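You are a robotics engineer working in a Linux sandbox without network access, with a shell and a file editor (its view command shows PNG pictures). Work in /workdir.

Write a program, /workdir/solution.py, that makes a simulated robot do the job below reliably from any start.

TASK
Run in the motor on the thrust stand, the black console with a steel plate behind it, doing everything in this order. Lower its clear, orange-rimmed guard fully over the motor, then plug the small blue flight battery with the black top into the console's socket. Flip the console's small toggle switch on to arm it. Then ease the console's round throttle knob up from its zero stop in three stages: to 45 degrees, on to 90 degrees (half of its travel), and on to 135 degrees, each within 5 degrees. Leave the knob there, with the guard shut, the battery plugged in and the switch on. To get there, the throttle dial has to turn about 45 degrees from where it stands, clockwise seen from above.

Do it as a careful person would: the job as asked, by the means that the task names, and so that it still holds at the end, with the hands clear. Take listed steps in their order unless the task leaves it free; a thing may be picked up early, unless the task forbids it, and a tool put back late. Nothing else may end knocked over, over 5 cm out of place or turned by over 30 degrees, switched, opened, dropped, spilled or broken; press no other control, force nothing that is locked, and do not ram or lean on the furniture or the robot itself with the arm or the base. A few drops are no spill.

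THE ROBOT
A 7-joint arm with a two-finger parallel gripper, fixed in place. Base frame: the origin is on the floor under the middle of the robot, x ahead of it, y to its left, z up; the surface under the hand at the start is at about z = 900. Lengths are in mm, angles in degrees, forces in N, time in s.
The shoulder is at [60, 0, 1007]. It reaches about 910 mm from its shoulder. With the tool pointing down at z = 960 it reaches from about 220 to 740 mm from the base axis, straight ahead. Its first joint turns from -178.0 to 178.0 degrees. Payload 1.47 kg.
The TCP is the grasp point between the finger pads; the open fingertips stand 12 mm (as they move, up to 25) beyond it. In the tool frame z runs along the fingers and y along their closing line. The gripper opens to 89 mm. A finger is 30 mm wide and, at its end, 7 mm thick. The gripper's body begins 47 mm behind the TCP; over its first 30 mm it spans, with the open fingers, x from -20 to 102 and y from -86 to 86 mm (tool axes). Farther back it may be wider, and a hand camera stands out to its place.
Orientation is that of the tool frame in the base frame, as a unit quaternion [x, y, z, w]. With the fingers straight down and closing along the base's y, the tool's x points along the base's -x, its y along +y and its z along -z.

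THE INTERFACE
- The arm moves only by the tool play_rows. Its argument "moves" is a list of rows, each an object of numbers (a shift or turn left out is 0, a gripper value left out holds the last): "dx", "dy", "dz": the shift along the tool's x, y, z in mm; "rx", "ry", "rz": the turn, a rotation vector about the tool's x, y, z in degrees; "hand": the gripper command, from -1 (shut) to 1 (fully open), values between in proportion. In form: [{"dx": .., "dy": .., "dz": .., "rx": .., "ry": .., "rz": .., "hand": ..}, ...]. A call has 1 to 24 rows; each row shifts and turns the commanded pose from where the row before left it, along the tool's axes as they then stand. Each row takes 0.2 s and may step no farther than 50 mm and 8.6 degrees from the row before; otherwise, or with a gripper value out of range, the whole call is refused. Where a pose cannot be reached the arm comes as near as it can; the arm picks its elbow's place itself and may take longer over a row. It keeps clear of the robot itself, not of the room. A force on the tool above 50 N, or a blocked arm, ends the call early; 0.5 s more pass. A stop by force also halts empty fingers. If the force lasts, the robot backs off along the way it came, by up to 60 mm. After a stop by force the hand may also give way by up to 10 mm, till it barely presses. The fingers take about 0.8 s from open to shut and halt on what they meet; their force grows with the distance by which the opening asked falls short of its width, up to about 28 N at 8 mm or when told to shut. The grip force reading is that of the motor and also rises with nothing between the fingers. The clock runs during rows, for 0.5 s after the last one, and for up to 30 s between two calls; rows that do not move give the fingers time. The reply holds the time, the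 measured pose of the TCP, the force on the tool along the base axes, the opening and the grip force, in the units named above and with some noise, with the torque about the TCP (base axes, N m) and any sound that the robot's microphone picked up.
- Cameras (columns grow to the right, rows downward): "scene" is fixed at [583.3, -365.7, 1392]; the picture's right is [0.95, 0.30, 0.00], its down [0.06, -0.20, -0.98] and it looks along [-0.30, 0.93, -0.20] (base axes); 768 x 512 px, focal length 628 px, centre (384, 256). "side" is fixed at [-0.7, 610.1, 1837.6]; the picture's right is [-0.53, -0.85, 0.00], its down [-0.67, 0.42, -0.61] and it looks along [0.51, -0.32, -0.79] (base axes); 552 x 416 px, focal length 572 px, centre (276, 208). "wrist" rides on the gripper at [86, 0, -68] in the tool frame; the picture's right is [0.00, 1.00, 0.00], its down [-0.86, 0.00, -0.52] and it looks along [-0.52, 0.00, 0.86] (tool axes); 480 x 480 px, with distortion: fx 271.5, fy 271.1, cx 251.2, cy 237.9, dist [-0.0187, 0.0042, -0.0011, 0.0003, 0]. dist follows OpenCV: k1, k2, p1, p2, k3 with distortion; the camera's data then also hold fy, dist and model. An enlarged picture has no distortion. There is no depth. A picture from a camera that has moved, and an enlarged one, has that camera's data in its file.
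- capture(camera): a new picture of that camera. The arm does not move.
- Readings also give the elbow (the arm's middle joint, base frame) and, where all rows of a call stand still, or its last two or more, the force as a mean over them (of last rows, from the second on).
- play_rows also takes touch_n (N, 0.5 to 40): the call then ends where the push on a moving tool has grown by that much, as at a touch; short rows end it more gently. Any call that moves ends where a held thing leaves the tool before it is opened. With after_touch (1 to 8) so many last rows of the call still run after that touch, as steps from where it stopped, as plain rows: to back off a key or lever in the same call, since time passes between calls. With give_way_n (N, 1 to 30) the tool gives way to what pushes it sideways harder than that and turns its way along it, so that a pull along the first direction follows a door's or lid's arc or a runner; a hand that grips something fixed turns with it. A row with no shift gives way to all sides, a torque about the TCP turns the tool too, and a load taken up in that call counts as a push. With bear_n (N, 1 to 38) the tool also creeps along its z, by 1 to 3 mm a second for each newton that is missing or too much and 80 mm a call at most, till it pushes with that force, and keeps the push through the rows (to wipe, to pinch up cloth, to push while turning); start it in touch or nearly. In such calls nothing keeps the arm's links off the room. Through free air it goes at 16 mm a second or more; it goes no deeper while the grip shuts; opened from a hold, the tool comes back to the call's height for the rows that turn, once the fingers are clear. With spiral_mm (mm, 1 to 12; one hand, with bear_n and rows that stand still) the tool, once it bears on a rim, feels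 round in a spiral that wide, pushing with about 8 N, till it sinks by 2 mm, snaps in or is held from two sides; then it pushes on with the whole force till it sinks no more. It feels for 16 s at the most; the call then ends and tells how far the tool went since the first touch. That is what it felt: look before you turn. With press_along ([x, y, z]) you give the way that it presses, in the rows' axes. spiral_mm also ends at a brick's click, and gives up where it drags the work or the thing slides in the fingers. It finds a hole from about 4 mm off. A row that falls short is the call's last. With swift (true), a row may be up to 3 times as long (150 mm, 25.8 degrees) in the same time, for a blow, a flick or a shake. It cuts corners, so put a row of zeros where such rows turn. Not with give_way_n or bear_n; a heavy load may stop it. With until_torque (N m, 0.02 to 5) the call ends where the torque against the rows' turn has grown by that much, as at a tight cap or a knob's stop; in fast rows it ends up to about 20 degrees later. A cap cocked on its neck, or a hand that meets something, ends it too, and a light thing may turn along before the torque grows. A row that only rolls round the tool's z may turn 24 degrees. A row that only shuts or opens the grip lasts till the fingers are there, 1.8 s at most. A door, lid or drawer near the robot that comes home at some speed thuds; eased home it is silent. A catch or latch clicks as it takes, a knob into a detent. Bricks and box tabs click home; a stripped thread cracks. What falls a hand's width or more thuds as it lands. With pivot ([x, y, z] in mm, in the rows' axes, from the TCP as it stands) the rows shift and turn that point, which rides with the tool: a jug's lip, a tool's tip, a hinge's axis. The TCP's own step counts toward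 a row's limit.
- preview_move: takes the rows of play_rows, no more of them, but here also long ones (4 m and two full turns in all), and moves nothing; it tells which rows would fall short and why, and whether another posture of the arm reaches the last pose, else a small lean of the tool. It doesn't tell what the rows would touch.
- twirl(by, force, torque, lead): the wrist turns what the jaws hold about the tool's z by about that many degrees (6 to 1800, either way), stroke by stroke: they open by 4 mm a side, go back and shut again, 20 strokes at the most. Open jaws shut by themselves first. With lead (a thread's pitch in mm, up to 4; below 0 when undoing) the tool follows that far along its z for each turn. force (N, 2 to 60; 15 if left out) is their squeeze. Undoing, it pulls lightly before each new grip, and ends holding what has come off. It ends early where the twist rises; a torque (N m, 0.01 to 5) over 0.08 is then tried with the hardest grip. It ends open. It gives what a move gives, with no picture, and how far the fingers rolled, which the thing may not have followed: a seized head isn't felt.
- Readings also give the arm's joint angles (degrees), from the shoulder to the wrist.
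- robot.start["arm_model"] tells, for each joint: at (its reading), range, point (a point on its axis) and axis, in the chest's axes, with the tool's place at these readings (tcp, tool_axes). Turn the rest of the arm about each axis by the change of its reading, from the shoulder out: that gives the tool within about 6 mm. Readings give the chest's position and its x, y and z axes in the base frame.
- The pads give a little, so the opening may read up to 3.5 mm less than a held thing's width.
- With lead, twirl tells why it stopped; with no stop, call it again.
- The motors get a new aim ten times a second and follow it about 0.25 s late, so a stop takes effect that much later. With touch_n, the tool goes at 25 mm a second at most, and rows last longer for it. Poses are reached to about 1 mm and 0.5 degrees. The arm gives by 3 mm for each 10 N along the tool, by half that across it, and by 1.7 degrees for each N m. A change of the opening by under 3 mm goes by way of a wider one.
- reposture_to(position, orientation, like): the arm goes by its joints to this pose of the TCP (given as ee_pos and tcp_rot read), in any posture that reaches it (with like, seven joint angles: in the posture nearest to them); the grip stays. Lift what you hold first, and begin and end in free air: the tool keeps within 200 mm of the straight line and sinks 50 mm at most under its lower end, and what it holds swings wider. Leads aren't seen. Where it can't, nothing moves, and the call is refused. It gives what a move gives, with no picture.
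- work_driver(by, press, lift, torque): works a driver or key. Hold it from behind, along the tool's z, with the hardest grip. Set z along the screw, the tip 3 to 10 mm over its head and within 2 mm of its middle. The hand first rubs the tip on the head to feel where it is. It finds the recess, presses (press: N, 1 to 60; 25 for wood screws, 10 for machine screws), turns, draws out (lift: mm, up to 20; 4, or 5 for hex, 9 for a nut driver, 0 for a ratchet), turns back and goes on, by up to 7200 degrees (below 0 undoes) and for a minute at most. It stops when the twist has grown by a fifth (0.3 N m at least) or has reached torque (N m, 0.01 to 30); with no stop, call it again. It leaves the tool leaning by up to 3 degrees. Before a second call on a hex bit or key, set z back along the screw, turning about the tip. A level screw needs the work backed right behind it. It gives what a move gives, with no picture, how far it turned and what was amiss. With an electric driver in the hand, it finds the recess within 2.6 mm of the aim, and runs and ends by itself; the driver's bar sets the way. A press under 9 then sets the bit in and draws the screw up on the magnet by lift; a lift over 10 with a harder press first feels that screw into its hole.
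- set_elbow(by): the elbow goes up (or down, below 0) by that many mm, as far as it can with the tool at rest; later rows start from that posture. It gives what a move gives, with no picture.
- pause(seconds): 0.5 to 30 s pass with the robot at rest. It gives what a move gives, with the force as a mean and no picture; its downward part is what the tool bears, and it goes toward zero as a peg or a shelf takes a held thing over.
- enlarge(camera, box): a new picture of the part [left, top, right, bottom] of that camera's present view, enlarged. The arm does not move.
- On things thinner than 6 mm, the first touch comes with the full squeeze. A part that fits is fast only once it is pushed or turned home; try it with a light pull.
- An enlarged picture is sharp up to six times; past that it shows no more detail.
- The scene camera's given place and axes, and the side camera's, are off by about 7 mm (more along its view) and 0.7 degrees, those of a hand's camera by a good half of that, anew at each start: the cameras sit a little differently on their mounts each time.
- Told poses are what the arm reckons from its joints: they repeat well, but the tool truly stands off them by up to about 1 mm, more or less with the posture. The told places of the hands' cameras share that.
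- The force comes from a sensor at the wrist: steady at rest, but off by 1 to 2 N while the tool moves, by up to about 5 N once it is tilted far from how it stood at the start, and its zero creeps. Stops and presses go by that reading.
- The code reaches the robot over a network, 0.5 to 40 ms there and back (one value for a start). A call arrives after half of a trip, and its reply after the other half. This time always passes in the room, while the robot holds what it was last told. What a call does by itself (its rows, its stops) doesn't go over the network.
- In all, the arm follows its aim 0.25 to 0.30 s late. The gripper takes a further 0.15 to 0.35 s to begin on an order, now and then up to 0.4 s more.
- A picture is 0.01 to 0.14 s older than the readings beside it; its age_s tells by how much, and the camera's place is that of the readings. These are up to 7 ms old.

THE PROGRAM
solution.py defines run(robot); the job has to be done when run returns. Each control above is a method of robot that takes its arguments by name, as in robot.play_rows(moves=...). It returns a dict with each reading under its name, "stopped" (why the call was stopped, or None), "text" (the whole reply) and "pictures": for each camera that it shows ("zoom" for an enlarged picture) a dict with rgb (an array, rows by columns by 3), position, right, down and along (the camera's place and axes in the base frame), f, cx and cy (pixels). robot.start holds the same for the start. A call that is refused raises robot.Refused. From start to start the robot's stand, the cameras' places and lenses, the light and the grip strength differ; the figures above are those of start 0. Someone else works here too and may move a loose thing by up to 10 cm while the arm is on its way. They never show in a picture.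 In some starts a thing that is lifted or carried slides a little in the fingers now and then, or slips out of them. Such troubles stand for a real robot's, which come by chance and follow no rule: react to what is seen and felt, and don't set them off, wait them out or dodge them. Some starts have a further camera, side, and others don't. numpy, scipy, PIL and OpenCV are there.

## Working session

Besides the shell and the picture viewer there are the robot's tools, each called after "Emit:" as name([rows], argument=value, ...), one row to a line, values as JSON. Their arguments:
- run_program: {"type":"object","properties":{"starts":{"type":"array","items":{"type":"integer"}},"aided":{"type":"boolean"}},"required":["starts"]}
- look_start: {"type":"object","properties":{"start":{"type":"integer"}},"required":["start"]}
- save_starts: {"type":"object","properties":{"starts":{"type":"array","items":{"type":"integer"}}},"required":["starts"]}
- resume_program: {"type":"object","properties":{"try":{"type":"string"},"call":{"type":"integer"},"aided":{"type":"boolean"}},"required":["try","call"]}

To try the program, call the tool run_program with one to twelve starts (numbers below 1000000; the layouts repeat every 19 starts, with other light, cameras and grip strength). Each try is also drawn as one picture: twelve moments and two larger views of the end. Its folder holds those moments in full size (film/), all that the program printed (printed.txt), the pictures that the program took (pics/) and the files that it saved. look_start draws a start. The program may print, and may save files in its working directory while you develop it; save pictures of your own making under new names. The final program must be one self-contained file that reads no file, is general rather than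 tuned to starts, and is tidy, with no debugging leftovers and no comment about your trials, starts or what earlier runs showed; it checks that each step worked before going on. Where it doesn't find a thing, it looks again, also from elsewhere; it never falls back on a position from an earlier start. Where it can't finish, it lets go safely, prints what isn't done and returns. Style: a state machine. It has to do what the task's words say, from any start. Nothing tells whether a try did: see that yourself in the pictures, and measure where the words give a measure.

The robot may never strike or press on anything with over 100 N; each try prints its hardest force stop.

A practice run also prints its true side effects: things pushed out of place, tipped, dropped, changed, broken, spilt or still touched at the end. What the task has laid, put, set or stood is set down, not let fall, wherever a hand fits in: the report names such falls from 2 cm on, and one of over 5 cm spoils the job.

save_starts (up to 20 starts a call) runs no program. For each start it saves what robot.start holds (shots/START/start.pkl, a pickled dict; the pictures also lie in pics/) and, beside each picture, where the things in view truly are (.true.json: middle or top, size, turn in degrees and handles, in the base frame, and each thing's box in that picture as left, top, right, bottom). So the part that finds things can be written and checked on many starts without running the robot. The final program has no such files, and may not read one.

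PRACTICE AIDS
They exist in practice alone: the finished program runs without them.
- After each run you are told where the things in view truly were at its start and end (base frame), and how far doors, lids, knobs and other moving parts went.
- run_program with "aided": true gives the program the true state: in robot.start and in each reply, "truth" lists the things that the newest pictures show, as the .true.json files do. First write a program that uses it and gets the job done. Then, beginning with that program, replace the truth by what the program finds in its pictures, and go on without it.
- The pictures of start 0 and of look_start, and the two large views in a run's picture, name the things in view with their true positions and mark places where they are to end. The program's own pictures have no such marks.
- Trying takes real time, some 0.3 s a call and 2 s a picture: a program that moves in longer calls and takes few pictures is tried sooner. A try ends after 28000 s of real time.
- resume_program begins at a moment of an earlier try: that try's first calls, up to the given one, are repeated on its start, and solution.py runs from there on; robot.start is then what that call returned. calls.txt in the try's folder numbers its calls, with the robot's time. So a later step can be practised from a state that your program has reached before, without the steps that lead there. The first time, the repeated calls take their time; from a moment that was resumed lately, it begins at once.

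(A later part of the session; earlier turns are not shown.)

```bash
cd /workdir && cat src/d_grasp.py src/e_arm.py
```

```text
# ---------------------------------------------------------------- planning grasps

def fill(boxes, step):
    """A grid of points through some boxes."""
    return np.array([point for box in boxes for point in itertools.product(
        *(np.linspace(low, high, 2 + int((high - low) / step)) for low, high in zip(*box)))])


FINGER_POINTS = fill(FINGER_BOXES, 8.0)
HAND_POINTS = fill(HAND_BOXES, 12.0)
BATTERY_POINTS = fill([BODY, KEY], 12.0)


def clearance(points):
    """How far points in the stand's frame keep off the bench and the stand."""
    return min(np.linalg.norm(points - np.clip(points, *box), axis=1).min()
               for box in FIXTURES.values())


def is_straight(grip):
    """Whether the fingers point along the battery, as they must to plug it in."""
    return grip.tilt() > 175.0


def plan_grasps(battery):
    """The ways to take the battery, at a pose in the stand's frame, the best first. Each is the
    tool's pose in the battery's frame before the squeeze and after it, which differ where the
    tool comes in askew to keep off the stand."""
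    plans = []
    for spin, lean, skew, depth in itertools.product(
            (-90, -270, 0, -180), (0, -30, 30, -45, 45, -60, 60), (0, -15, 15, -28, 28), (20, 27)):
        straight = lean == 0
        if straight and (spin % 180 == 0 or skew or depth > 20):
            continue
        grip = Pose([0, 0, 50.0], hand_axes(spin) @ turn(Y, lean)).drawn_back(depth)
        approach = Pose([0, 0, 0], turn(Z, skew)) * grip
        tool = battery * approach
        slant = 180.0 - tool.tilt()
        if slant > 56.0:
            continue
        way = [tool, tool.drawn_back(20.0), tool.drawn_back(45.0)]
        room = min(clearance(pose(HAND_POINTS)) for pose in way)
        if room > 3.0 and min(clearance(pose(FINGER_POINTS)) for pose in way) > 1.5:
            merit = (100.0 * straight + (spin == -90) + 0.6 * min(room, 45.0)
                     - 0.2 * (slant + abs(lean)) - 0.5 * abs(skew) - 0.5 * depth)
            plans.append((merit, approach, grip))
    return [plan[1:] for plan in sorted(plans, key=lambda plan: -plan[0])]


def plan_set_downs(tool, hold, spots):
    """The ways, in the stand's frame, to stand the held battery on the bench at one of the spots,
    the best first. Each is a list of tool poses that ends with the battery on the bench."""
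    plans = []
    lifted = tool.at_height(max(tool.origin[2] + 30.0, 150.0))
    for spot, yaw in itertools.product(spots, np.arange(0.0, 360.0, 30.0)):
        down = Pose([*spot[:2], 0.0], turn(Z, yaw)) * hold.inverse()
        over = down.at_height(lifted.origin[2])
        way = [lifted, Pose(over.origin, lifted.axes), over, down]
        swept = [pose for leg in zip(way[:2], way[1:3]) for pose in steps_between(*leg, 40.0, 20.0)]
        room = min(clearance(pose(HAND_POINTS)) for pose in (*swept, down, down.drawn_back(60.0)))
        if room > 8.0 and clearance((down * hold).at_height(20.0)(BATTERY_POINTS)) > 15.0:
            angle = np.linalg.norm(turn_between(tool.axes, down.axes))
            plans.append((30.0 * down.axes[1, 2] + 0.5 * min(room, 45.0) - 0.1 * angle, way))
    return [way for _, way in sorted(plans, key=lambda plan: -plan[0])]


# ---------------------------------------------------------------- the arm

class Setback(Exception):
    """A step didn't go as it should."""


def wrist_roll(pose):
    """About where the last joint stands for a tool pose, with the elbow up."""
    return wrap(bearing(pose.origin - SHOULDER) - bearing(pose.axes[:, 0]))


def row_between(start, end):
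    change = [*start.inverse()(end.origin), *turn_between(start.axes, end.axes)]
    return dict(zip(("dx", "dy", "dz", "rx", "ry", "rz"), map(float, change)))


class Arm:
    """Moves in the base frame. Rows count from the commanded pose, which is tracked as `aim`."""

    ROW_TIME = 0.2

    def __init__(self, robot):
        self.robot = robot
        self.reply = robot.start
        self.aim = self.pose
        self.readings_in_aim = 1
        self.heard = ""

    @property
    def pose(self):
        return Pose(self.reply["ee_pos"], Rotation.from_quat(self.reply["tcp_rot"]).as_matrix())

    @property
    def width(self):
        return self.reply["width"]

    @property
    def force(self):
        return np.array(self.reply.get("mean force", self.reply["ft_force"]), float)

    def take(self, reply):
        self.reply = reply
        self.heard += str(reply.get("heard", ""))
        if reply["stopped"]:
            self.aim, self.readings_in_aim = self.pose, 1
            if "left the tool" in reply["stopped"]:
                raise Setback("what the fingers held has slipped out")
        return reply["stopped"]

    def follow(self, poses, speed=200.0, rate=40.0, opening=None, **options):
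        """Move through the poses at no more than speed (mm/s) and rate (degrees/s).
        Returns why it stopped early, or None."""
        steps = []
        for pose in poses:
            steps += steps_between(steps[-1] if steps else self.aim, pose,
                                   speed * self.ROW_TIME, rate * self.ROW_TIME)
        for first in range(0, len(steps), 24):
            rows = []
            for step in steps[first:first + 24]:
                rows.append(row_between(self.aim, step))
                self.aim = step
            if opening is not None:
                rows[0]["hand"] = self.hand_for(opening)
            if self.take(self.robot.play_rows(moves=rows, **options)):
                return self.reply["stopped"]
        return None

    def move(self, *poses, **options):
        """Move through free air, and make sure that the tool got there."""
        stopped = self.follow(poses, **options)
        miss = self.pose.origin - self.aim.origin
        twist = turn_between(self.aim.axes, self.pose.axes)
        if stopped or np.linalg.norm(miss) > 6.0 or np.linalg.norm(twist) > 3.0:
            self.aim, self.readings_in_aim = self.pose, 1
            raise Setback(stopped or "the arm fell short of a pose")
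        self.readings_in_aim += 1
        share = max(1.0 / self.readings_in_aim, 0.15)
        self.aim = Pose(self.aim.origin + share * miss, self.aim.axes @ turn(twist, share))

    def travel(self, pose, **options):
        """Move through free air, spinning the way that the last joint allows."""
        roll = wrist_roll(self.aim) - wrist_roll(pose)
        halfway = Pose((self.aim.origin + pose.origin) / 2, turn(Z, roll / 2) @ self.aim.axes)
        self.move(*([halfway] if abs(roll) > 120.0 else []), pose, **options)

    def reaches(self, poses):
        """Whether the arm can go through the poses from where it stands."""
        rows = list(map(row_between, [self.aim, *poses], poses))
        return "fall short" not in self.robot.preview_move(moves=rows)["text"]

    def reposture(self, pose):
        """Go to a pose by the joints, ending with the elbow up and the wrist unwound."""
        like = [bearing(pose.origin - SHOULDER), 0.0, 0.0, 70.0, 0.0, 110.0, wrist_roll(pose)]
        stopped = self.take(self.robot.reposture_to(
            position=pose.origin.tolist(), like=like,
            orientation=Rotation.from_matrix(pose.axes).as_quat().tolist()))
        self.aim, self.readings_in_aim = self.pose, 1
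        if stopped:
            raise Setback(stopped)

    def raise_elbow(self):
        self.take(self.robot.set_elbow(by=200.0))

    def hand_for(self, opening):
        return float(np.clip(2.0 * opening / FULL_OPENING - 1.0, -1.0, 1.0))

    def grip(self, opening):
        """Set the fingers to an opening, 0 being the full squeeze. Returns the width reached."""
        self.take(self.robot.play_rows(moves=[{"hand": self.hand_for(opening)}, {}]))
        return self.width

    def wait(self, seconds):
        self.take(self.robot.pause(seconds=seconds))
```

```bash
cd /workdir && cat src/f_job.py
```

```text
# ---------------------------------------------------------------- the job

class Job:
    """Each state is a method that does one step and returns the next state. Every step is checked
    by a look with the hand clear, and done again where it didn't hold."""

    MOST_TRIES = 6

    def __init__(self, robot):
        self.robot = robot
        self.arm = Arm(robot)
        self.mount = np.zeros(7)
        self.lens = View(robot.start["pictures"]["wrist"])
        self.lens_in_tool = self.arm.pose.inverse() * self.lens.told
        self.tries = collections.Counter()
        self.stand = None
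        self.surveyed = False
        self.tangled = False
        self.guard = None
        self.display = None
        self.battery = None
        self.hold = None
        self.socket = SOCKET
        self.probes = []
        self.free_spots = []
        self.stages = list(THROTTLE_STAGES)

    def run(self):
        state = self.find_stand
        while state:
            try:
                state = state()
            except (Setback, self.robot.Refused) as setback:
                print(f"{state.__name__}: {setback}")
                state = self.back_off if self.attempt("recover", 12) else self.give_up

    def attempt(self, step, most=MOST_TRIES):
        """Count a try at a step, and tell whether it is still allowed."""
        self.tries[step] += 1
        return self.tries[step] <= most

    # ---- places and pictures

    def at(self, point, spin=-90.0, pitch=0.0):
        """A tool pose given in the stand's frame."""
        return self.stand * Pose(point, hand_axes(spin, pitch))

    def local(self, place):
        """A pose or a point of the base frame in the stand's frame."""
        return self.stand.inverse() * place if isinstance(place, Pose) else self.stand.inverse()(place)

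    def look(self, points=None):
        """A hand-camera view, enlarged around points of the base frame if they are given."""
        if points is None:
            return View(self.robot.capture(camera="wrist")["pictures"]["wrist"], self.mount)
        self.lens.told = self.arm.pose * self.lens_in_tool
        self.lens.remount(self.mount)
        pixels = self.lens.project(points)
        side = int(np.clip(np.ptp(pixels, axis=0).max() + 20, 80, self.lens.size.min()))
        corner = np.clip((pixels.min(0) + pixels.max(0) - side) / 2, 0, self.lens.size - side)
        box = [int(value) for value in (*corner, *(corner + side))]
        return View(self.robot.enlarge(camera="wrist", box=box)["pictures"]["zoom"], self.mount)

    def look_at_panel(self):
        middle, half = np.array([*PANEL[:2], PANEL_Z]), np.array([*PANEL[2:], 0.0])
        return self.look(self.stand(corners((middle - half, middle + half))))

    # ---- finding the stand

    def find_stand(self):
        """Search every camera's picture for the console, looking round the bench if need be."""
        self.surveyed = False
        if not self.attempt("find the stand"):
            return self.give_up
        for heading in (None, 0.0, -45.0, -90.0, 45.0, 90.0):
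            if heading is not None:
                outward = Pose([*SHOULDER[:2], BENCH_Z], turn(Z, heading - 90.0))
                self.arm.reposture(outward * Pose([0, 330, 460], hand_axes(-60.0, 25.0)))
            views = [View(self.robot.capture(camera=camera)["pictures"][camera])
                     for camera in self.robot.start["pictures"]]
            score, stand = max(map(search_console, views), key=lambda match: match[0])
            if score > CONSOLE_MATCH:
                self.stand = stand
                return self.survey_stand
        return self.give_up

    def survey_stand(self):
        """Measure the stand's place and the hand camera's mount from all round the console."""
        self.arm.reposture(self.at([0, -320, 370]))
        score, stand = align_panel(self.look(), self.stand, 80.0)
        if score < CONSOLE_MATCH:
            return self.find_stand
        self.stand = stand
        distance = 300.0 + 10.0 * self.tries["find the stand"]
        views = []
        for spin, pitch in ((-30, 20), (-100, 35), (-160, 25), (-220, 25), (-280, 20)):
            pose = looking_at([*PANEL[:2], PANEL_Z], hand_axes(spin, pitch), distance)
            self.arm.move(self.stand * pose)
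            views.append(self.look_at_panel())
        fit = calibrate(views, self.stand)
        if fit is None:
            return self.find_stand
        self.stand, self.mount = fit
        self.surveyed = True
        return self.inspect

    def inspect(self):
        """Look over the stand with the hand clear, and go on with the first step not done."""
        overview = self.at([0, -260, 355], -90.0, 45.0)
        if self.tangled:
            self.arm.reposture(overview)
            self.tangled = False
        self.arm.travel(overview, opening=FULL_OPENING)
        self.arm.raise_elbow()
        view = self.look()
        score, stand = align_panel(view, self.stand, 110.0)
        moved = score > CONSOLE_MATCH and np.linalg.norm(self.local(stand).origin) > 8.0
        self.guard = guard_angle(view, self.stand)
        print("inspect", score, self.local(stand).origin, self.guard)  # DEV
        if moved or self.guard is None:
            return self.find_stand
        self.display = display_state(self.look_at_panel(), self.stand)
        print("display", self.display)  # DEV
        if self.guard > GUARD_SHUT:
            return self.lower_guard
        if self.display == "dark":
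            return self.find_battery
        if self.display == "safe":
            return self.arm_switch
        if self.stages:
            return self.turn_knob
        print("Done: guard shut, battery plugged in, switch on, throttle run up.")
        return None

    # ---- the guard

    def on_handle(self, angle, back=0.0):
        """The tool's pose on the handle with the guard at an angle, or some way back from it."""
        axes = hand_axes(-90.0, 30.0 + angle / 4.0)
        bar = guard_frame(angle)(HANDLE_FROM_HINGE)
        return self.stand * Pose(bar - (12.0 + back) * axes[:, 2], axes)

    def lower_guard(self):
        """Take the guard by its handle and ease it down along its arc."""
        if not self.attempt("lower the guard"):
            return self.give_up
        arm, slow_from = self.arm, min(self.guard, 5.0)
        arm.move(self.on_handle(self.guard, 50.0), opening=36.0)
        arm.move(self.on_handle(self.guard), speed=25.0, touch_n=8.0)
        if not 3.0 < arm.grip(0.0) < 16.0:
            raise Setback("the fingers missed the handle")
        stopped = arm.follow(map(self.on_handle, np.arange(self.guard, slow_from, -1.5)), speed=40.0)
        if stopped:
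            raise Setback(stopped)
        arm.follow(map(self.on_handle, np.arange(slow_from, -2.0, -0.35)), speed=10.0, touch_n=6.0)
        arm.grip(22.0)
        arm.move(self.on_handle(0.0, 40.0), speed=60.0)
        return self.inspect

    # ---- the battery

    def find_battery(self):
        """Look for the battery in front of the console, then farther round it."""
        if not self.attempt("find the battery", 12):
            return self.give_up
        for point, spin in (([40, -250, 330], -90.0), ([-40, -250, 330], -270.0),
                            ([230, -260, 330], -90.0), ([200, -160, 330], -200.0),
                            ([60, -380, 360], -90.0)):
            self.arm.travel(self.at(point, spin), opening=FULL_OPENING)
            self.arm.raise_elbow()
            for guess in self.battery_guesses([BatteryView(self.look())]):
                self.battery = self.examine(guess(BODY_MIDDLE))
                if self.battery is not None:
                    return self.pick_battery
        raise Setback("the blue battery is nowhere to be seen")

    def floors(self):
        return self.stand.origin[2] + np.array([0.0, PANEL_Z])

    def battery_guesses(self, views):
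        """The poses of the battery that the blue spots of a view suggest, the likeliest first."""
        view = views[0]
        found = [search_battery(views, resting_poses(view.view, pixel, self.floors()),
                                [3, 3, 1, 1, 1, 6]) for pixel in view.blue_spots()]
        print("guesses", [(round(s, 2), self.local(p).origin) for s, p in found])  # DEV
        return [pose for score, pose in sorted(found, key=lambda match: -match[0]) if score > 0.55]

    def examine(self, middle):
        """Look at a place from two sides. Returns the battery's pose, or None if it isn't there."""
        views, seeds = [], []
        for spin in (-150.0, -90.0):
            self.arm.travel(looking_at(middle, self.stand.axes @ hand_axes(spin), 240.0))
            views.append(BatteryView(self.look(corners((middle - 50.0, middle + 50.0)))))
            for pixel in views[-1].blue_spots()[:2]:
                seeds += resting_poses(views[-1].view, pixel, self.floors())
        if not seeds:
            return None
        _, pose = search_battery(views, seeds, [4, 4, 4, 4, 4, 6])
        pose = fit_battery(views, pose, pose, np.full(6, 20.0))
        print("battery", battery_score(views, pose), self.local(pose).origin, turn_between(self.stand.axes, pose.axes))  # DEV
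        return pose if battery_score(views, pose) > BATTERY_MATCH else None

    def choose_grasp(self):
        """Bring the hand over the battery for the best grasp that the arm can make."""
        arm = self.arm
        for approach, grip in plan_grasps(self.local(self.battery))[:12]:
            tool = self.battery * approach
            if is_straight(grip):
                if abs(wrist_roll(tool)) < 165.0:
                    arm.travel(tool.drawn_back(110.0), opening=60.0)
                    return approach, grip
                continue
            high = self.stand.origin[2] + 300.0
            arm.move(arm.aim.at_height(high), opening=60.0)
            try:
                arm.reposture(tool.drawn_back(45.0).at_height(high))
            except self.robot.Refused:
                continue
            if arm.reaches([tool.drawn_back(45.0), tool, tool.shifted(120.0 * Z)]):
                return approach, grip
        raise Setback("the battery lies where the hand can't take it")

    def pick_battery(self):
        """Take the battery, after a last look from close by."""
        arm = self.arm
        approach, grip = self.choose_grasp()
        print("grasp", approach.origin, turn_between(hand_axes(-90), grip.axes), arm.reply["joint angles"])  # DEV
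        arm.move((self.battery * approach).drawn_back(45.0), speed=120.0)
        view = BatteryView(self.look(self.battery(corners(BODY))))
        vertical = abs(self.battery.axes[2]) > 0.7
        spread = np.where(np.r_[vertical, ~vertical], 0.3, 20.0)
        battery = fit_battery([view], self.battery, self.battery, spread)
        print("foot", battery_score([view], battery), view.outline_match(battery), self.local(battery).origin)  # DEV
        if max(battery_score([view], battery), view.outline_match(battery)) < BATTERY_MATCH:
            raise Setback("the battery is no longer where it was")
        arm.move((battery * approach).drawn_back(45.0), battery * approach, speed=25.0, touch_n=5.0)
        if not 31.0 < arm.grip(0.0) < 42.0:
            raise Setback("the fingers missed the battery")
        self.hold = grip.inverse()
        if self.local(battery(BODY_MIDDLE))[2] < 45.0:
            self.free_spots.append(self.local(battery(BODY_MIDDLE)))
        return self.carry_battery if is_straight(grip) else self.set_battery_down

    def set_battery_down(self):
        """Stand the held battery on the bench, where the bench is known to be free."""
        arm = self.arm
        ways = ([self.stand * pose for pose in way]
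                for way in plan_set_downs(self.local(arm.aim), self.hold, self.free_spots))
        way = next(filter(arm.reaches, ways), None)
        if way is None:
            raise Setback("there is no way to stand the battery on the bench")
        print("set down", self.local(way[-1]).origin, self.local(way[-1]).axes[:, 2], self.local(way[-1]).axes[:, 0])  # DEV
        arm.move(*way[:-1], way[-1].shifted(25.0 * Z), speed=70.0, rate=25.0)
        self.let_battery_go(35.0)
        self.tangled = True
        return self.inspect

    def let_battery_go(self, depth):
        """Lower the held battery till it touches, open the fingers and draw them back."""
        arm = self.arm
        s = arm.follow([arm.aim.shifted(-depth * Z)], speed=12.0, touch_n=3.0)
        print("lowered", s, self.held_at().origin, arm.reply["joint angles"])  # DEV
        arm.grip(60.0)
        self.hold = None
        arm.move(arm.aim.drawn_back(60.0), speed=60.0)
        self.rise()

    def rise(self):
        self.arm.move(self.arm.aim.at_height(max(self.arm.aim.origin[2], BENCH_Z + 280.0)))

    def holding(self, battery):
        """The tool's pose that puts the held battery at a pose."""
        return battery * self.hold.inverse()

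    def held_at(self):
        """The held battery's pose in the stand's frame."""
        return self.local(self.arm.pose * self.hold)

    def see_hold(self):
        """Measure anew how the battery sits in the fingers, where it may have slid or swung.
        Returns the view."""
        expected = self.arm.pose * self.hold
        view = BatteryView(self.look(expected(corners((BODY[0] - 20.0, BODY[1] + 5.0)))))
        slid = [self.arm.pose * Pose([x, 0, z], turn(Y, swing)) * self.hold
                for x in range(-12, 13, 3) for z in range(-12, 22, 3) for swing in range(-16, 17, 4)]
        scores = battery_scores([view], np.array([pose.origin for pose in slid]),
                                np.array([pose.axes for pose in slid]))
        spread = np.array([20, 0.5, 20, 0.5, 20, 0.5])
        fits = [fit_battery([view], pose, expected, spread)
                for pose in (expected, *(slid[k] for k in np.argsort(-scores)[:3]))]
        matches = np.array([view.outline_match(pose) for pose in fits])
        seen = fit_battery([view], fits[np.argmax(matches > matches.max() - 0.05)], expected, spread)
        change = expected.inverse() * seen
        print("hold", matches * 100, battery_score([view], seen), change.origin, turn_between(np.eye(3), change.axes), self.arm.width, self.arm.reply["gripper_force"])  # DEV
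        if self.arm.width < 25.0 or matches.max() < OUTLINE_MATCH:
            raise Setback("the battery is no longer in the fingers")
        self.hold = self.arm.pose.inverse() * seen
        return view.view

    def carry_battery(self):
        """Lift the battery just clear of the console and bring it to the socket. There one picture
        shows both its foot and the contacts, so that the camera's errors cancel."""
        arm, foot = self.arm, self.held_at()
        height = 60.0 if foot.origin[0] > SOCKET[0] - 10.0 else 80.0
        arm.move(arm.aim.shifted(max(height - foot.origin[2], 5.0) * Z), speed=60.0)
        if foot.origin[1] > SOCKET[1]:
            arm.move(arm.aim.shifted(self.stand.axes[:, 1] * (SOCKET[1] - foot.origin[1])), speed=80.0)
        over = self.holding(self.stand * Pose([*SOCKET[:2], height], np.eye(3)))
        arm.travel(over.nudged([-24.0, 0, 0, 0, 0, 0]), speed=80.0)
        contacts = marking_middle(self.see_hold(), self.stand, CONTACTS, yellowness)
        print("contacts", contacts - SOCKET if contacts is not None else None)  # DEV
        sighted = contacts is not None and np.linalg.norm(contacts - SOCKET) < 4.0
        self.socket = contacts if sighted else SOCKET
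        self.probes = list(SOCKET_PROBES)
        arm.move(over, speed=50.0)
        return self.plug_battery

    def press_down(self, point, target):
        """Lower a point of the tool onto a target in the stand's frame. It goes in short steps,
        steered against the arm's sideways give, until a snap, a firm push, or an early hard stop."""
        arm = self.arm
        unloaded, arm.heard = arm.force[2], ""
        for _ in range(18):
            offset = self.local(arm.pose)(point) - target
            push = arm.force[2] - unloaded
            print("  ", offset, self.stand.axes.T @ arm.force, arm.heard)  # DEV
            if "snap" in arm.heard or offset[2] < -5.0 or push > (8.0 if offset[2] > ON_RIM else 24.0):
                break
            step = self.stand.axes @ [*np.clip(-0.8 * offset[:2], -1.0, 1.0), -3.0]
            arm.follow([arm.aim.shifted(step)], speed=20.0)
        arm.follow([arm.pose], speed=40.0)

    def plug_battery(self):
        """Press the battery into the socket and try it with a light pull. If it isn't fast, it has
        missed the contacts, and is tried again a little to the side."""
        if not self.probes:
            raise Setback("the battery doesn't take in the socket")
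        arm, start = self.arm, 21.0
        arm.move(arm.aim.shifted((SOCKET[2] + start - self.held_at().origin[2]) * Z), speed=30.0)
        self.see_hold()
        target = self.socket + [*self.probes.pop(0), 0.0]
        arm.move(self.holding(self.stand * Pose(target + start * Z, np.eye(3))), speed=30.0)
        self.press_down(self.hold.origin, target)
        inside = self.held_at().origin[2] - SOCKET[2] < ON_RIM
        fast = arm.follow([arm.aim.shifted(6.0 * Z)], speed=4.0, touch_n=4.0)
        print("pull", inside, fast, self.held_at().origin - target, arm.force)  # DEV
        if not (inside and fast):
            return self.plug_battery
        arm.grip(55.0)
        self.hold = None
        arm.move(arm.aim.shifted(70.0 * Z), speed=60.0)
        return self.check_plug

    def check_plug(self):
        """See how deep the battery stands. A weak grip may have slid before it was home; then the
        shut fingertips press on its top."""
        arm, seat = self.arm, self.stand * Pose(self.socket, np.eye(3))
        view = BatteryView(self.look(seat(corners(BODY))))
        seen = fit_battery([view], seat, seat, np.array([3, 3, 10, 5, 5, 5]))
        print("seated", view.outline_match(seen), self.local(seen).origin - self.socket)  # DEV
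        if view.outline_match(seen) > OUTLINE_MATCH and 2.0 < seat.inverse()(seen.origin)[2] < ON_RIM:
            top = self.socket + [-13.0, 0.0, BODY[1][2]]
            arm.travel(self.at(top + 80.0 * Z), opening=0.0)
            arm.move(self.at(top + (FINGER_REACH + 18.0) * Z), speed=60.0)
            self.press_down(FINGER_REACH * Z, top)
            arm.move(arm.aim.shifted(50.0 * Z), speed=60.0)
        return self.inspect

    # ---- the switch and the knob

    def arm_switch(self):
        """Push the toggle's lever away from the operator with the shut fingertips."""
        if not self.attempt("arm the switch"):
            return self.give_up
        arm = self.arm

        def beside_lever(ahead, height):
            return self.at(SWITCH_PIVOT + [0.0, ahead, height], -90.0, 15.0)

        arm.move(beside_lever(-33.0, 110.0), opening=0.0)
        arm.move(beside_lever(-33.0, 55.0), speed=80.0)
        arm.move(beside_lever(-33.0, 37.0), speed=25.0, touch_n=5.0)
        s = arm.follow([beside_lever(-4.0, 37.0)], speed=10.0, touch_n=5.0)
        print("switch", s, self.local(arm.pose).origin, arm.heard)  # DEV
        arm.move(beside_lever(-30.0, 46.0), beside_lever(-33.0, 130.0), speed=80.0)
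        return self.inspect

    def over_knob(self, height, spin=-35.0):
        return self.at(KNOB_TOP + height * Z, spin)

    def read_knob(self):
        for height, spin in ((70.0, -35.0), (90.0, -80.0), (120.0, -50.0)):
            self.arm.move(self.over_knob(height, spin), opening=44.0)
            view = self.look(self.stand(corners((KNOB_TOP - 14.0, KNOB_TOP + 14.0))))
            angle = knob_angle(view, self.stand)
            print("knob", angle)  # DEV
            if angle is not None:
                return angle
        raise Setback("the knob's pointer can't be made out")

    def turn_knob(self):
        """Ease the knob to the next stage, let go, and read its pointer before going on."""
        arm = self.arm
        if self.local(arm.aim).origin[2] > KNOB_TOP[2] + 140.0:
            arm.move(self.over_knob(140.0), opening=44.0)
            arm.raise_elbow()
        angle = self.read_knob()
        if abs(angle - self.stages[0]) <= KNOB_TOLERANCE:
            self.stages.pop(0)
            if not self.stages:
                return self.inspect
        if not self.attempt(("turn the knob", self.stages[0])):
            return self.give_up
        arm.move(self.over_knob(35.0))
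        arm.move(self.over_knob(12.0), speed=25.0, touch_n=5.0)
        if abs(arm.grip(0.0) - KNOB_WIDTH) > 5.0:
            raise Setback("the fingers missed the knob")
        stopped = arm.follow([arm.aim.nudged([0, 0, 0, 0, 0, self.stages[0] - angle])], rate=15.0)
        if stopped:
            raise Setback(stopped)
        arm.wait(1.0)
        arm.grip(44.0)
        arm.move(arm.aim.shifted(40.0 * Z), speed=80.0)
        return self.turn_knob

    # ---- setbacks

    def back_off(self):
        """Get the hand empty and clear, and start again from a look."""
        arm = self.arm
        print("back off", self.local(arm.pose).origin, arm.width, arm.heard, arm.reply["time_s"])  # DEV
        if self.hold is not None and arm.width > 25.0:
            if self.attempt("set the battery down", 2):
                return self.set_battery_down
            self.let_battery_go(self.local(arm.pose).origin[2])
        else:
            self.hold = None
            arm.grip(min(arm.width + 16.0, FULL_OPENING))
            arm.move(arm.pose.drawn_back(60.0), speed=60.0)
            self.rise()
        self.tangled = True
        return self.inspect if self.surveyed else self.find_stand

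    def give_up(self):
        steps = {"lower the guard": self.guard is not None and self.guard <= GUARD_SHUT,
                 "plug in the battery": self.display in ("safe", "armed"),
                 "arm the switch": self.display == "armed",
                 **{f"turn the throttle to {stage:.0f} degrees": stage not in self.stages
                    for stage in THROTTLE_STAGES}}
        print("Not done: " + ", ".join(step for step, done in steps.items() if not done) + ".")


def run(robot):
    Job(robot).run()
```

```bash
cd /workdir && cat src/b_view.py src/d_battery.py
```

```text
# ---------------------------------------------------------------- pictures

class View:
    """A picture with its camera. The mount error is (shift, rotation vector, focal percent)."""

    def __init__(self, picture, mount=np.zeros(7)):
        self.rgb = np.asarray(picture["rgb"], np.float32)[..., :3]
        axes = np.array([picture["right"], picture["down"], picture["along"]], float).T
        self.told = Pose(picture["position"], Rotation.from_matrix(axes).as_matrix())
        self.focal = np.array([picture["f"], picture.get("fy", picture["f"])], float)
        self.centre = np.array([picture["cx"], picture["cy"]], float)
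        self.distortion = np.array(picture.get("dist", np.zeros(5)), float)
        self.size = np.array(self.rgb.shape[1::-1])
        self.remount(mount)

    def remount(self, mount):
        self.camera = self.told.nudged(mount)
        self.scale = self.focal * (1.0 + mount[6] / 100.0)

    def project(self, points):
        """Pixels of points in the base frame; far outside the picture for points out of view."""
        local = (np.asarray(points, float) - self.camera.origin) @ self.camera.axes
        flat = np.clip(local[..., :2] / np.maximum(local[..., 2:], 1e-3), -3.0, 3.0)
        if self.distortion.any():
            k1, k2, p1, p2 = self.distortion[:4]
            r2 = (flat ** 2).sum(-1, keepdims=True)
            flat = (flat * (1.0 + k1 * r2 + k2 * r2 ** 2 + 2.0 * (flat @ [p2, p1])[..., None])
                    + r2 * [p2, p1])
        return flat * self.scale + self.centre

    def on_level(self, pixel, height):
        """The point at that height which a pixel shows."""
        matrix = np.array([[self.scale[0], 0, self.centre[0]], [0, self.scale[1], self.centre[1]],
                           [0, 0, 1.0]])
        flat = cv2.undistortPoints(np.array([[pixel]], float), matrix, self.distortion)[0, 0]
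        ray = self.camera.axes @ [flat[0], flat[1], 1.0]
        return self.camera.origin + ray * (height - self.camera.origin[2]) / min(ray[2], -1e-3)

    def pixels_per_mm(self, point):
        return self.scale[0] / max((point - self.camera.origin) @ self.camera.axes[:, 2], 1.0)

    def shows(self, pixels):
        return ((pixels >= 0) & (pixels <= self.size - 1)).all(-1)

    def plan(self, frame, window, height, step):
        """A level window (middle x, middle y, half width, half depth) of a frame as seen from
        straight above: the picture and the x and y of its pixels."""
        xs, ys = np.meshgrid(window[0] + np.arange(-window[2], window[2] + step / 2, step),
                             window[1] + np.arange(-window[3], window[3] + step / 2, step))
        pixels = self.project(frame(np.dstack([xs, ys, np.full_like(xs, height)])))
        return cv2.remap(self.rgb, pixels.astype(np.float32), None, cv2.INTER_LINEAR), xs, ys


def sample(channel, pixels):
    return map_coordinates(channel, [pixels[..., 1], pixels[..., 0]], order=1, mode="nearest")


def brightness(rgb):
    return rgb.mean(-1)


def yellowness(rgb):
    return (rgb[..., 0] + rgb[..., 1]) / 2 - rgb[..., 2]


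def blueness(rgb):
    return rgb[..., 2] - rgb[..., :2].max(-1)


def orangeness(rgb):
    return (rgb[..., 0] - 1.3 * rgb[..., 1] + 0.3 * rgb[..., 2]) / (rgb.sum(-1) + 40.0)


def find_edges(channel, pixels, normals, reach, least_step):
    """Look along each normal for the place where the channel falls most steeply.
    Returns those places and which of them are real edges."""
    offsets = np.arange(-reach - 3.0, reach + 3.01, 0.5)
    profiles = sample(channel, pixels[:, None] + offsets[:, None] * normals[:, None])
    falls = -gaussian_filter1d(profiles, 2.0, axis=1, order=1)
    nearness = 1.0 - 0.5 * (offsets / offsets[-1]) ** 2
    best = (falls * nearness)[:, 6:-6].argmax(1) + 6
    rows = np.arange(len(pixels))
    before, peak, after = (falls[rows, best + k] for k in (-1, 0, 1))
    fraction = np.clip((after - before) / np.maximum(2 * (2 * peak - before - after), 1e-6), -1, 1)
    found = (profiles[rows, best - 6] - profiles[rows, best + 6] > least_step) & (abs(fraction) < 1)
    return pixels + (offsets[best] + 0.5 * fraction)[:, None] * normals, found


# ---------------------------------------------------------------- seeing the battery

def patch(axis, level, first, second, counts):
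    """A grid of points on a face across an axis; the spans are along the two other axes."""
    spans = [np.linspace(*span, count) for span, count in zip((first, second), counts)]
    spans.insert(axis, [level])
    return np.array(list(itertools.product(*spans)))


def battery_patches():
    """Sample points on the battery as (colour, importance, points, outward normal)."""
    patches = [("light", 2.0, patch(2, 79.0, (5, 9), (-5, 5), (2, 4)), Z),
               ("dark", 1.0, patch(2, 74.5, (-15, 15), (-13, 13), (5, 2)), Z),
               ("dark", 1.0, patch(2, 74.5, (-14, -6), (-6, 6), (2, 2)), Z),
               ("dark", 1.0, patch(2, 0.0, (-15, 15), (-13, 13), (4, 2)), -Z),
               ("dark", 1.0, patch(1, -17.0, (-2, 2), (4, 15), (2, 3)), -Y),
               ("yellow", 1.0, patch(1, 24.0, (-2, 2), (5, 15), (2, 3)), Y)]
    for side in (-1, 1):
        patches += [
            ("blue", 1.0, patch(0, side * 19.3, (-12, 12), (6, 67), (4, 8)), side * X),
            ("blue", 1.0, patch(1, side * 17.3, (-17, 17), (24, 58), (2, 4)), side * Y),
            ("light", 1.0, patch(1, side * 17.3, (-12, 12), (23, 56), (4, 4)), side * Y),
            ("dark", 1.0, patch(1, side * 17.0, (-14, 14), (66, 71), (4, 2)), side * Y),
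            ("dark", 1.0, patch(1, side * 17.0, (-14, 14), (4, 15), (2, 3)), side * Y),
            ("yellow", 1.0, patch(0, side * 4.0, (20, 22), (5, 15), (1, 3)), side * X)]
    return patches


def box_edges(box, inset=0.0):
    """The edges of a box as (start, end, the normals of the two faces that meet there)."""
    low, high = box[0] + inset, box[1] - inset
    for axis in range(3):
        others = [k for k in range(3) if k != axis]
        for sides in itertools.product((-1, 1), repeat=2):
            normals = [np.eye(3)[k] * side for k, side in zip(others, sides)]
            start = np.where(normals[0] + normals[1] > 0, high, low)
            yield start, start + np.eye(3)[axis] * (high - low), normals


def battery_lines(eye):
    """The battery's edges that show from a point in its frame, as
    (start, end, a direction away from the inside, tint that is high inside, rounding)."""
    lines = []
    for box, tint, rounding in ((BODY, "dark", 2.0), (TOP_PLUG, "light", 0.6), (WRAP, "blue", 2.0)):
        for start, end, normals in box_edges(box, rounding):
            facing = [normal @ (eye - start) > 0 for normal in normals]
            if facing[0] == facing[1] or (tint == "blue" and start[2] == end[2]):
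                continue
            if tint == "dark" and start[2] != end[2]:
                lines += [(start * [1, 1, 0] + Z * low, start * [1, 1, 0] + Z * high,
                           sum(normals), tint, rounding) for low, high in ((4, 16), (63, 71))]
            else:
                lines.append((start, end, sum(normals), tint, rounding))
    for side in (-1, 1):
        if unit(eye - [side * 19.3, 0, 37]) @ X * side > 0.15:
            lines += [([side * 19.3, -13, z], [side * 19.3, 13, z], away, "blue", 0.0)
                      for z, away in ((2.6, -Z), (70.7, Z))]
            lines += [([side * 19.0, flank * 15.7, low], [side * 19.0, flank * 15.7, high],
                       flank * Y, "blue", 0.0)
                      for flank in (-1, 1) for low, high in ((4, 16), (65.5, 69.5))]
        if unit(eye - [0, side * 17.3, 37]) @ Y * side > 0.15:
            y = side * 17.3
            lines += [([flank * 15, y, 23], [flank * 15, y, 57], flank * X, "light", 0.0)
                      for flank in (-1, 1)]
            lines += [([-13, y, z], [13, y, z], away, "light", 0.0)
                      for z, away in ((19.0, -Z), (59.5, Z))]
    return lines


class BatteryView:
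    """A view with the colour maps by which the battery is known."""

    PATCHES = battery_patches()
    HALO = [(np.linspace(start, end, 7)[1:-1], normals)
            for start, end, normals in box_edges(BODY, -3.0)]

    def __init__(self, view):
        self.view = view
        rgb = cv2.GaussianBlur(view.rgb, (0, 0), 0.7)
        level = brightness(rgb) / np.percentile(brightness(rgb), 80)
        total = rgb.sum(-1) + 40.0
        blue = ramp(blueness(rgb) / total, 0.07, 0.15)
        light = ramp(level, 0.45, 0.7) * (1 - blue)
        yellow = ramp(yellowness(rgb) / total, 0.12, 0.2)
        self.colours = {"blue": blue, "light": light, "dark": (1 - blue - light) * (1 - yellow),
                        "yellow": yellow}
        self.tints = {"blue": blueness(rgb) / max(np.percentile(blueness(rgb), 99), 30.0),
                      "light": level, "dark": -level}

    def blue_spots(self):
        """Pixels in the middle of blue spots that could be the battery's."""
        mask = cv2.morphologyEx((self.colours["blue"] > 0.6).astype(np.uint8), cv2.MORPH_CLOSE,
                                np.ones((3, 3), np.uint8))
        _, _, stats, middles = cv2.connectedComponentsWithStats(mask)
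        spots = []
        for (_, _, width, height, area), middle in zip(stats[1:], middles[1:]):
            scale = self.view.pixels_per_mm(self.view.on_level(middle, BENCH_Z + 40.0))
            if area > max(6, 25 * scale ** 2) and max(width, height) < 130 * scale:
                spots.append((area / scale ** 2, middle))
        return [middle for _, middle in sorted(spots, key=lambda spot: -spot[0])[:4]]

    def tally(self, origins, axes):
        """For many poses, by colour: the weight of the samples in sight and of those that match."""
        eyes = np.einsum("nij,ni->nj", axes, self.view.camera.origin - origins)

        def look(points, colour):
            pixels = self.view.project(points @ axes.transpose(0, 2, 1) + origins[:, None])
            return sample(self.colours[colour], pixels) * self.view.shows(pixels)

        sums = {colour: np.zeros((2, len(origins))) for colour in (*self.colours, "clear")}
        for colour, importance, points, normal in self.PATCHES:
            weight = importance * np.maximum(unit(eyes - points.mean(0)) @ normal - 0.1, 0.0)
            sums[colour] += weight * len(points), weight * look(points, colour).sum(1)
        for points, normals in self.HALO:
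            sight = eyes - points.mean(0)
            outline = (sight @ normals[0]) * (sight @ normals[1]) < 0
            sums["clear"] += outline * len(points), outline * (1 - look(points, "blue")).sum(1)
        return np.array(list(sums.values()))

    def lines(self, pose):
        """For each edge in sight: points along it, the pixels where it should show, their outward
        normals, and the tint that is high inside."""
        eye = pose.inverse()(self.view.camera.origin)
        for start, end, away, tint, rounding in battery_lines(eye):
            points = np.linspace(start, end, 3 + int(np.linalg.norm(np.subtract(end, start)) / 4))
            pixels = self.view.project(pose(points))
            normal = unit((pixels[-1] - pixels[0])[::-1] * [1, -1])
            normal *= np.sign(normal @ (self.view.project(pose(points[0] + away)) - pixels[0]))
            offsets = [rounding * self.view.pixels_per_mm(point) for point in pose(points)]
            yield points, pixels + np.outer(offsets, normal), np.tile(normal, (len(points), 1)), tint

    def edges(self, pose, reach):
        """Rows of a point on an edge, the pixel where it was found and the edge's normal."""
        reach = round(max(reach * self.view.pixels_per_mm(pose(BODY_MIDDLE)), 2.0))
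        rows = [np.zeros((0, 7))]
        for points, pixels, normals, tint in self.lines(pose):
            seen, found = find_edges(self.tints[tint], pixels, normals, reach, 0.2)
            shown = self.view.project(pose(points)) + seen - pixels
            rows.append(np.column_stack([points, shown, normals])[found & self.view.shows(seen)])
        return np.vstack(rows)

    def outline_match(self, pose):
        """The share of the battery's blue edges that show just where this pose has them."""
        hits = []
        for points, pixels, normals, tint in self.lines(pose):
            if tint == "blue":
                scale = self.view.pixels_per_mm(pose(points[0]))
                seen, found = find_edges(self.tints[tint], pixels, normals, round(2 + scale), 0.2)
                hits.append(np.mean(found & (np.linalg.norm(seen - pixels, axis=1) < 0.6 * scale)))
        return float(np.mean(hits)) if hits else 0.0


def battery_scores(views, origins, axes):
    """How well each pose of the battery explains the views, from 0 to 1."""
    weights, matches = sum(view.tally(origins, axes) for view in views).transpose(1, 0, 2)
    shares = (matches + 0.8 * 2.0) / (weights + 2.0)
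    return np.prod(np.maximum(shares, 0.02) ** np.array([1, 1, 1, 0.3, 1])[:, None], axis=0) ** 0.5


def battery_score(views, pose):
    return float(battery_scores(views, pose.origin[None], pose.axes[None])[0])


def search_battery(views, seeds, spread, rounds=8):
    """Improve on the seed poses by random steps of shrinking size, spread being (mm, degrees of
    tilt, degrees of turn). Returns the best score and pose."""
    random = np.random.default_rng(0)
    axes = np.array([seed.axes for seed in seeds])
    middles = np.array([seed(BODY_MIDDLE) for seed in seeds])
    scores = battery_scores(views, middles - axes @ BODY_MIDDLE, axes)
    for shrink in 0.8 ** np.arange(rounds):
        kept = np.argsort(-scores)[:24]
        axes, middles, rows = axes[kept], middles[kept], np.arange(len(kept))
        steps = random.normal(size=(len(kept), 40, 6)) * spread * shrink
        steps[:, 0] = 0.0
        turns = Rotation.from_rotvec(steps[..., 3:].reshape(-1, 3), degrees=True).as_matrix()
        axes = turns @ np.repeat(axes, 40, axis=0)
        middles = (middles[:, None] + steps[..., :3]).reshape(-1, 3)
        scores = battery_scores(views, middles - axes @ BODY_MIDDLE, axes)
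        best = rows * 40 + scores.reshape(-1, 40).argmax(1)
        axes, middles, scores = axes[best], middles[best], scores[best]
    best = scores.argmax()
    return float(scores[best]), Pose(middles[best] - axes[best] @ BODY_MIDDLE, axes[best])


def resting_poses(view, pixel, floors):
    """Poses of the battery, standing or lying on floors at those heights, that put a blue part of
    it on a pixel."""
    rests = [np.eye(3), turn(X, 180), turn(X, 90), turn(X, -97), turn(Y, 90), turn(Y, -90)]
    poses = []
    for floor, rest, yaw in itertools.product(floors, rests, np.arange(0.0, 360.0, 12.0)):
        axes = turn(Z, yaw) @ rest
        height = floor - ((corners(BODY) - BODY_MIDDLE) @ axes.T)[:, 2].min()
        sight = unit(view.camera.origin - view.on_level(pixel, height)) @ axes
        spots = [np.sign(sight[0]) * 19.3 * X] if abs(sight[0]) > 0.1 else []
        if abs(sight[0]) < 0.4:
            spots += [np.sign(sight[1]) * 17.3 * Y + flank * 17.0 * X for flank in (-1, 0, 1)]
        for spot in spots:
            middle = view.on_level(pixel, height + (axes @ spot)[2]) - axes @ spot
            poses.append(Pose(middle - axes @ BODY_MIDDLE, axes))
    return poses


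def fit_battery(views, pose, anchor, spread):
    """Settle the battery's pose on its edges in the views. It is held near the anchor pose by the
    spread of (shift, rotation vector) in its own axes."""
    def cost(change, tolerance):
        moved = pose.nudged(change)
        errors = np.concatenate([
            ((view.view.project(moved(rows[:, :3])) - rows[:, 3:5]) * rows[:, 5:]).sum(1)
            / view.view.pixels_per_mm(pose(BODY_MIDDLE))
            for view, rows in zip(views, edges)]) / tolerance
        drift = anchor.inverse() * moved
        drift = np.r_[drift(BODY_MIDDLE) - BODY_MIDDLE, turn_between(np.eye(3), drift.axes)]
        return np.r_[np.sign(errors) * np.sqrt(np.log1p(errors ** 2)), drift / spread]

    for reach in (4.0, 2.5, 1.5, 1.0):
        edges = [view.edges(pose, reach) for view in views]
        pose = pose.nudged(least_squares(cost, np.zeros(6), args=(reach / 3,)).x)
    return pose
```

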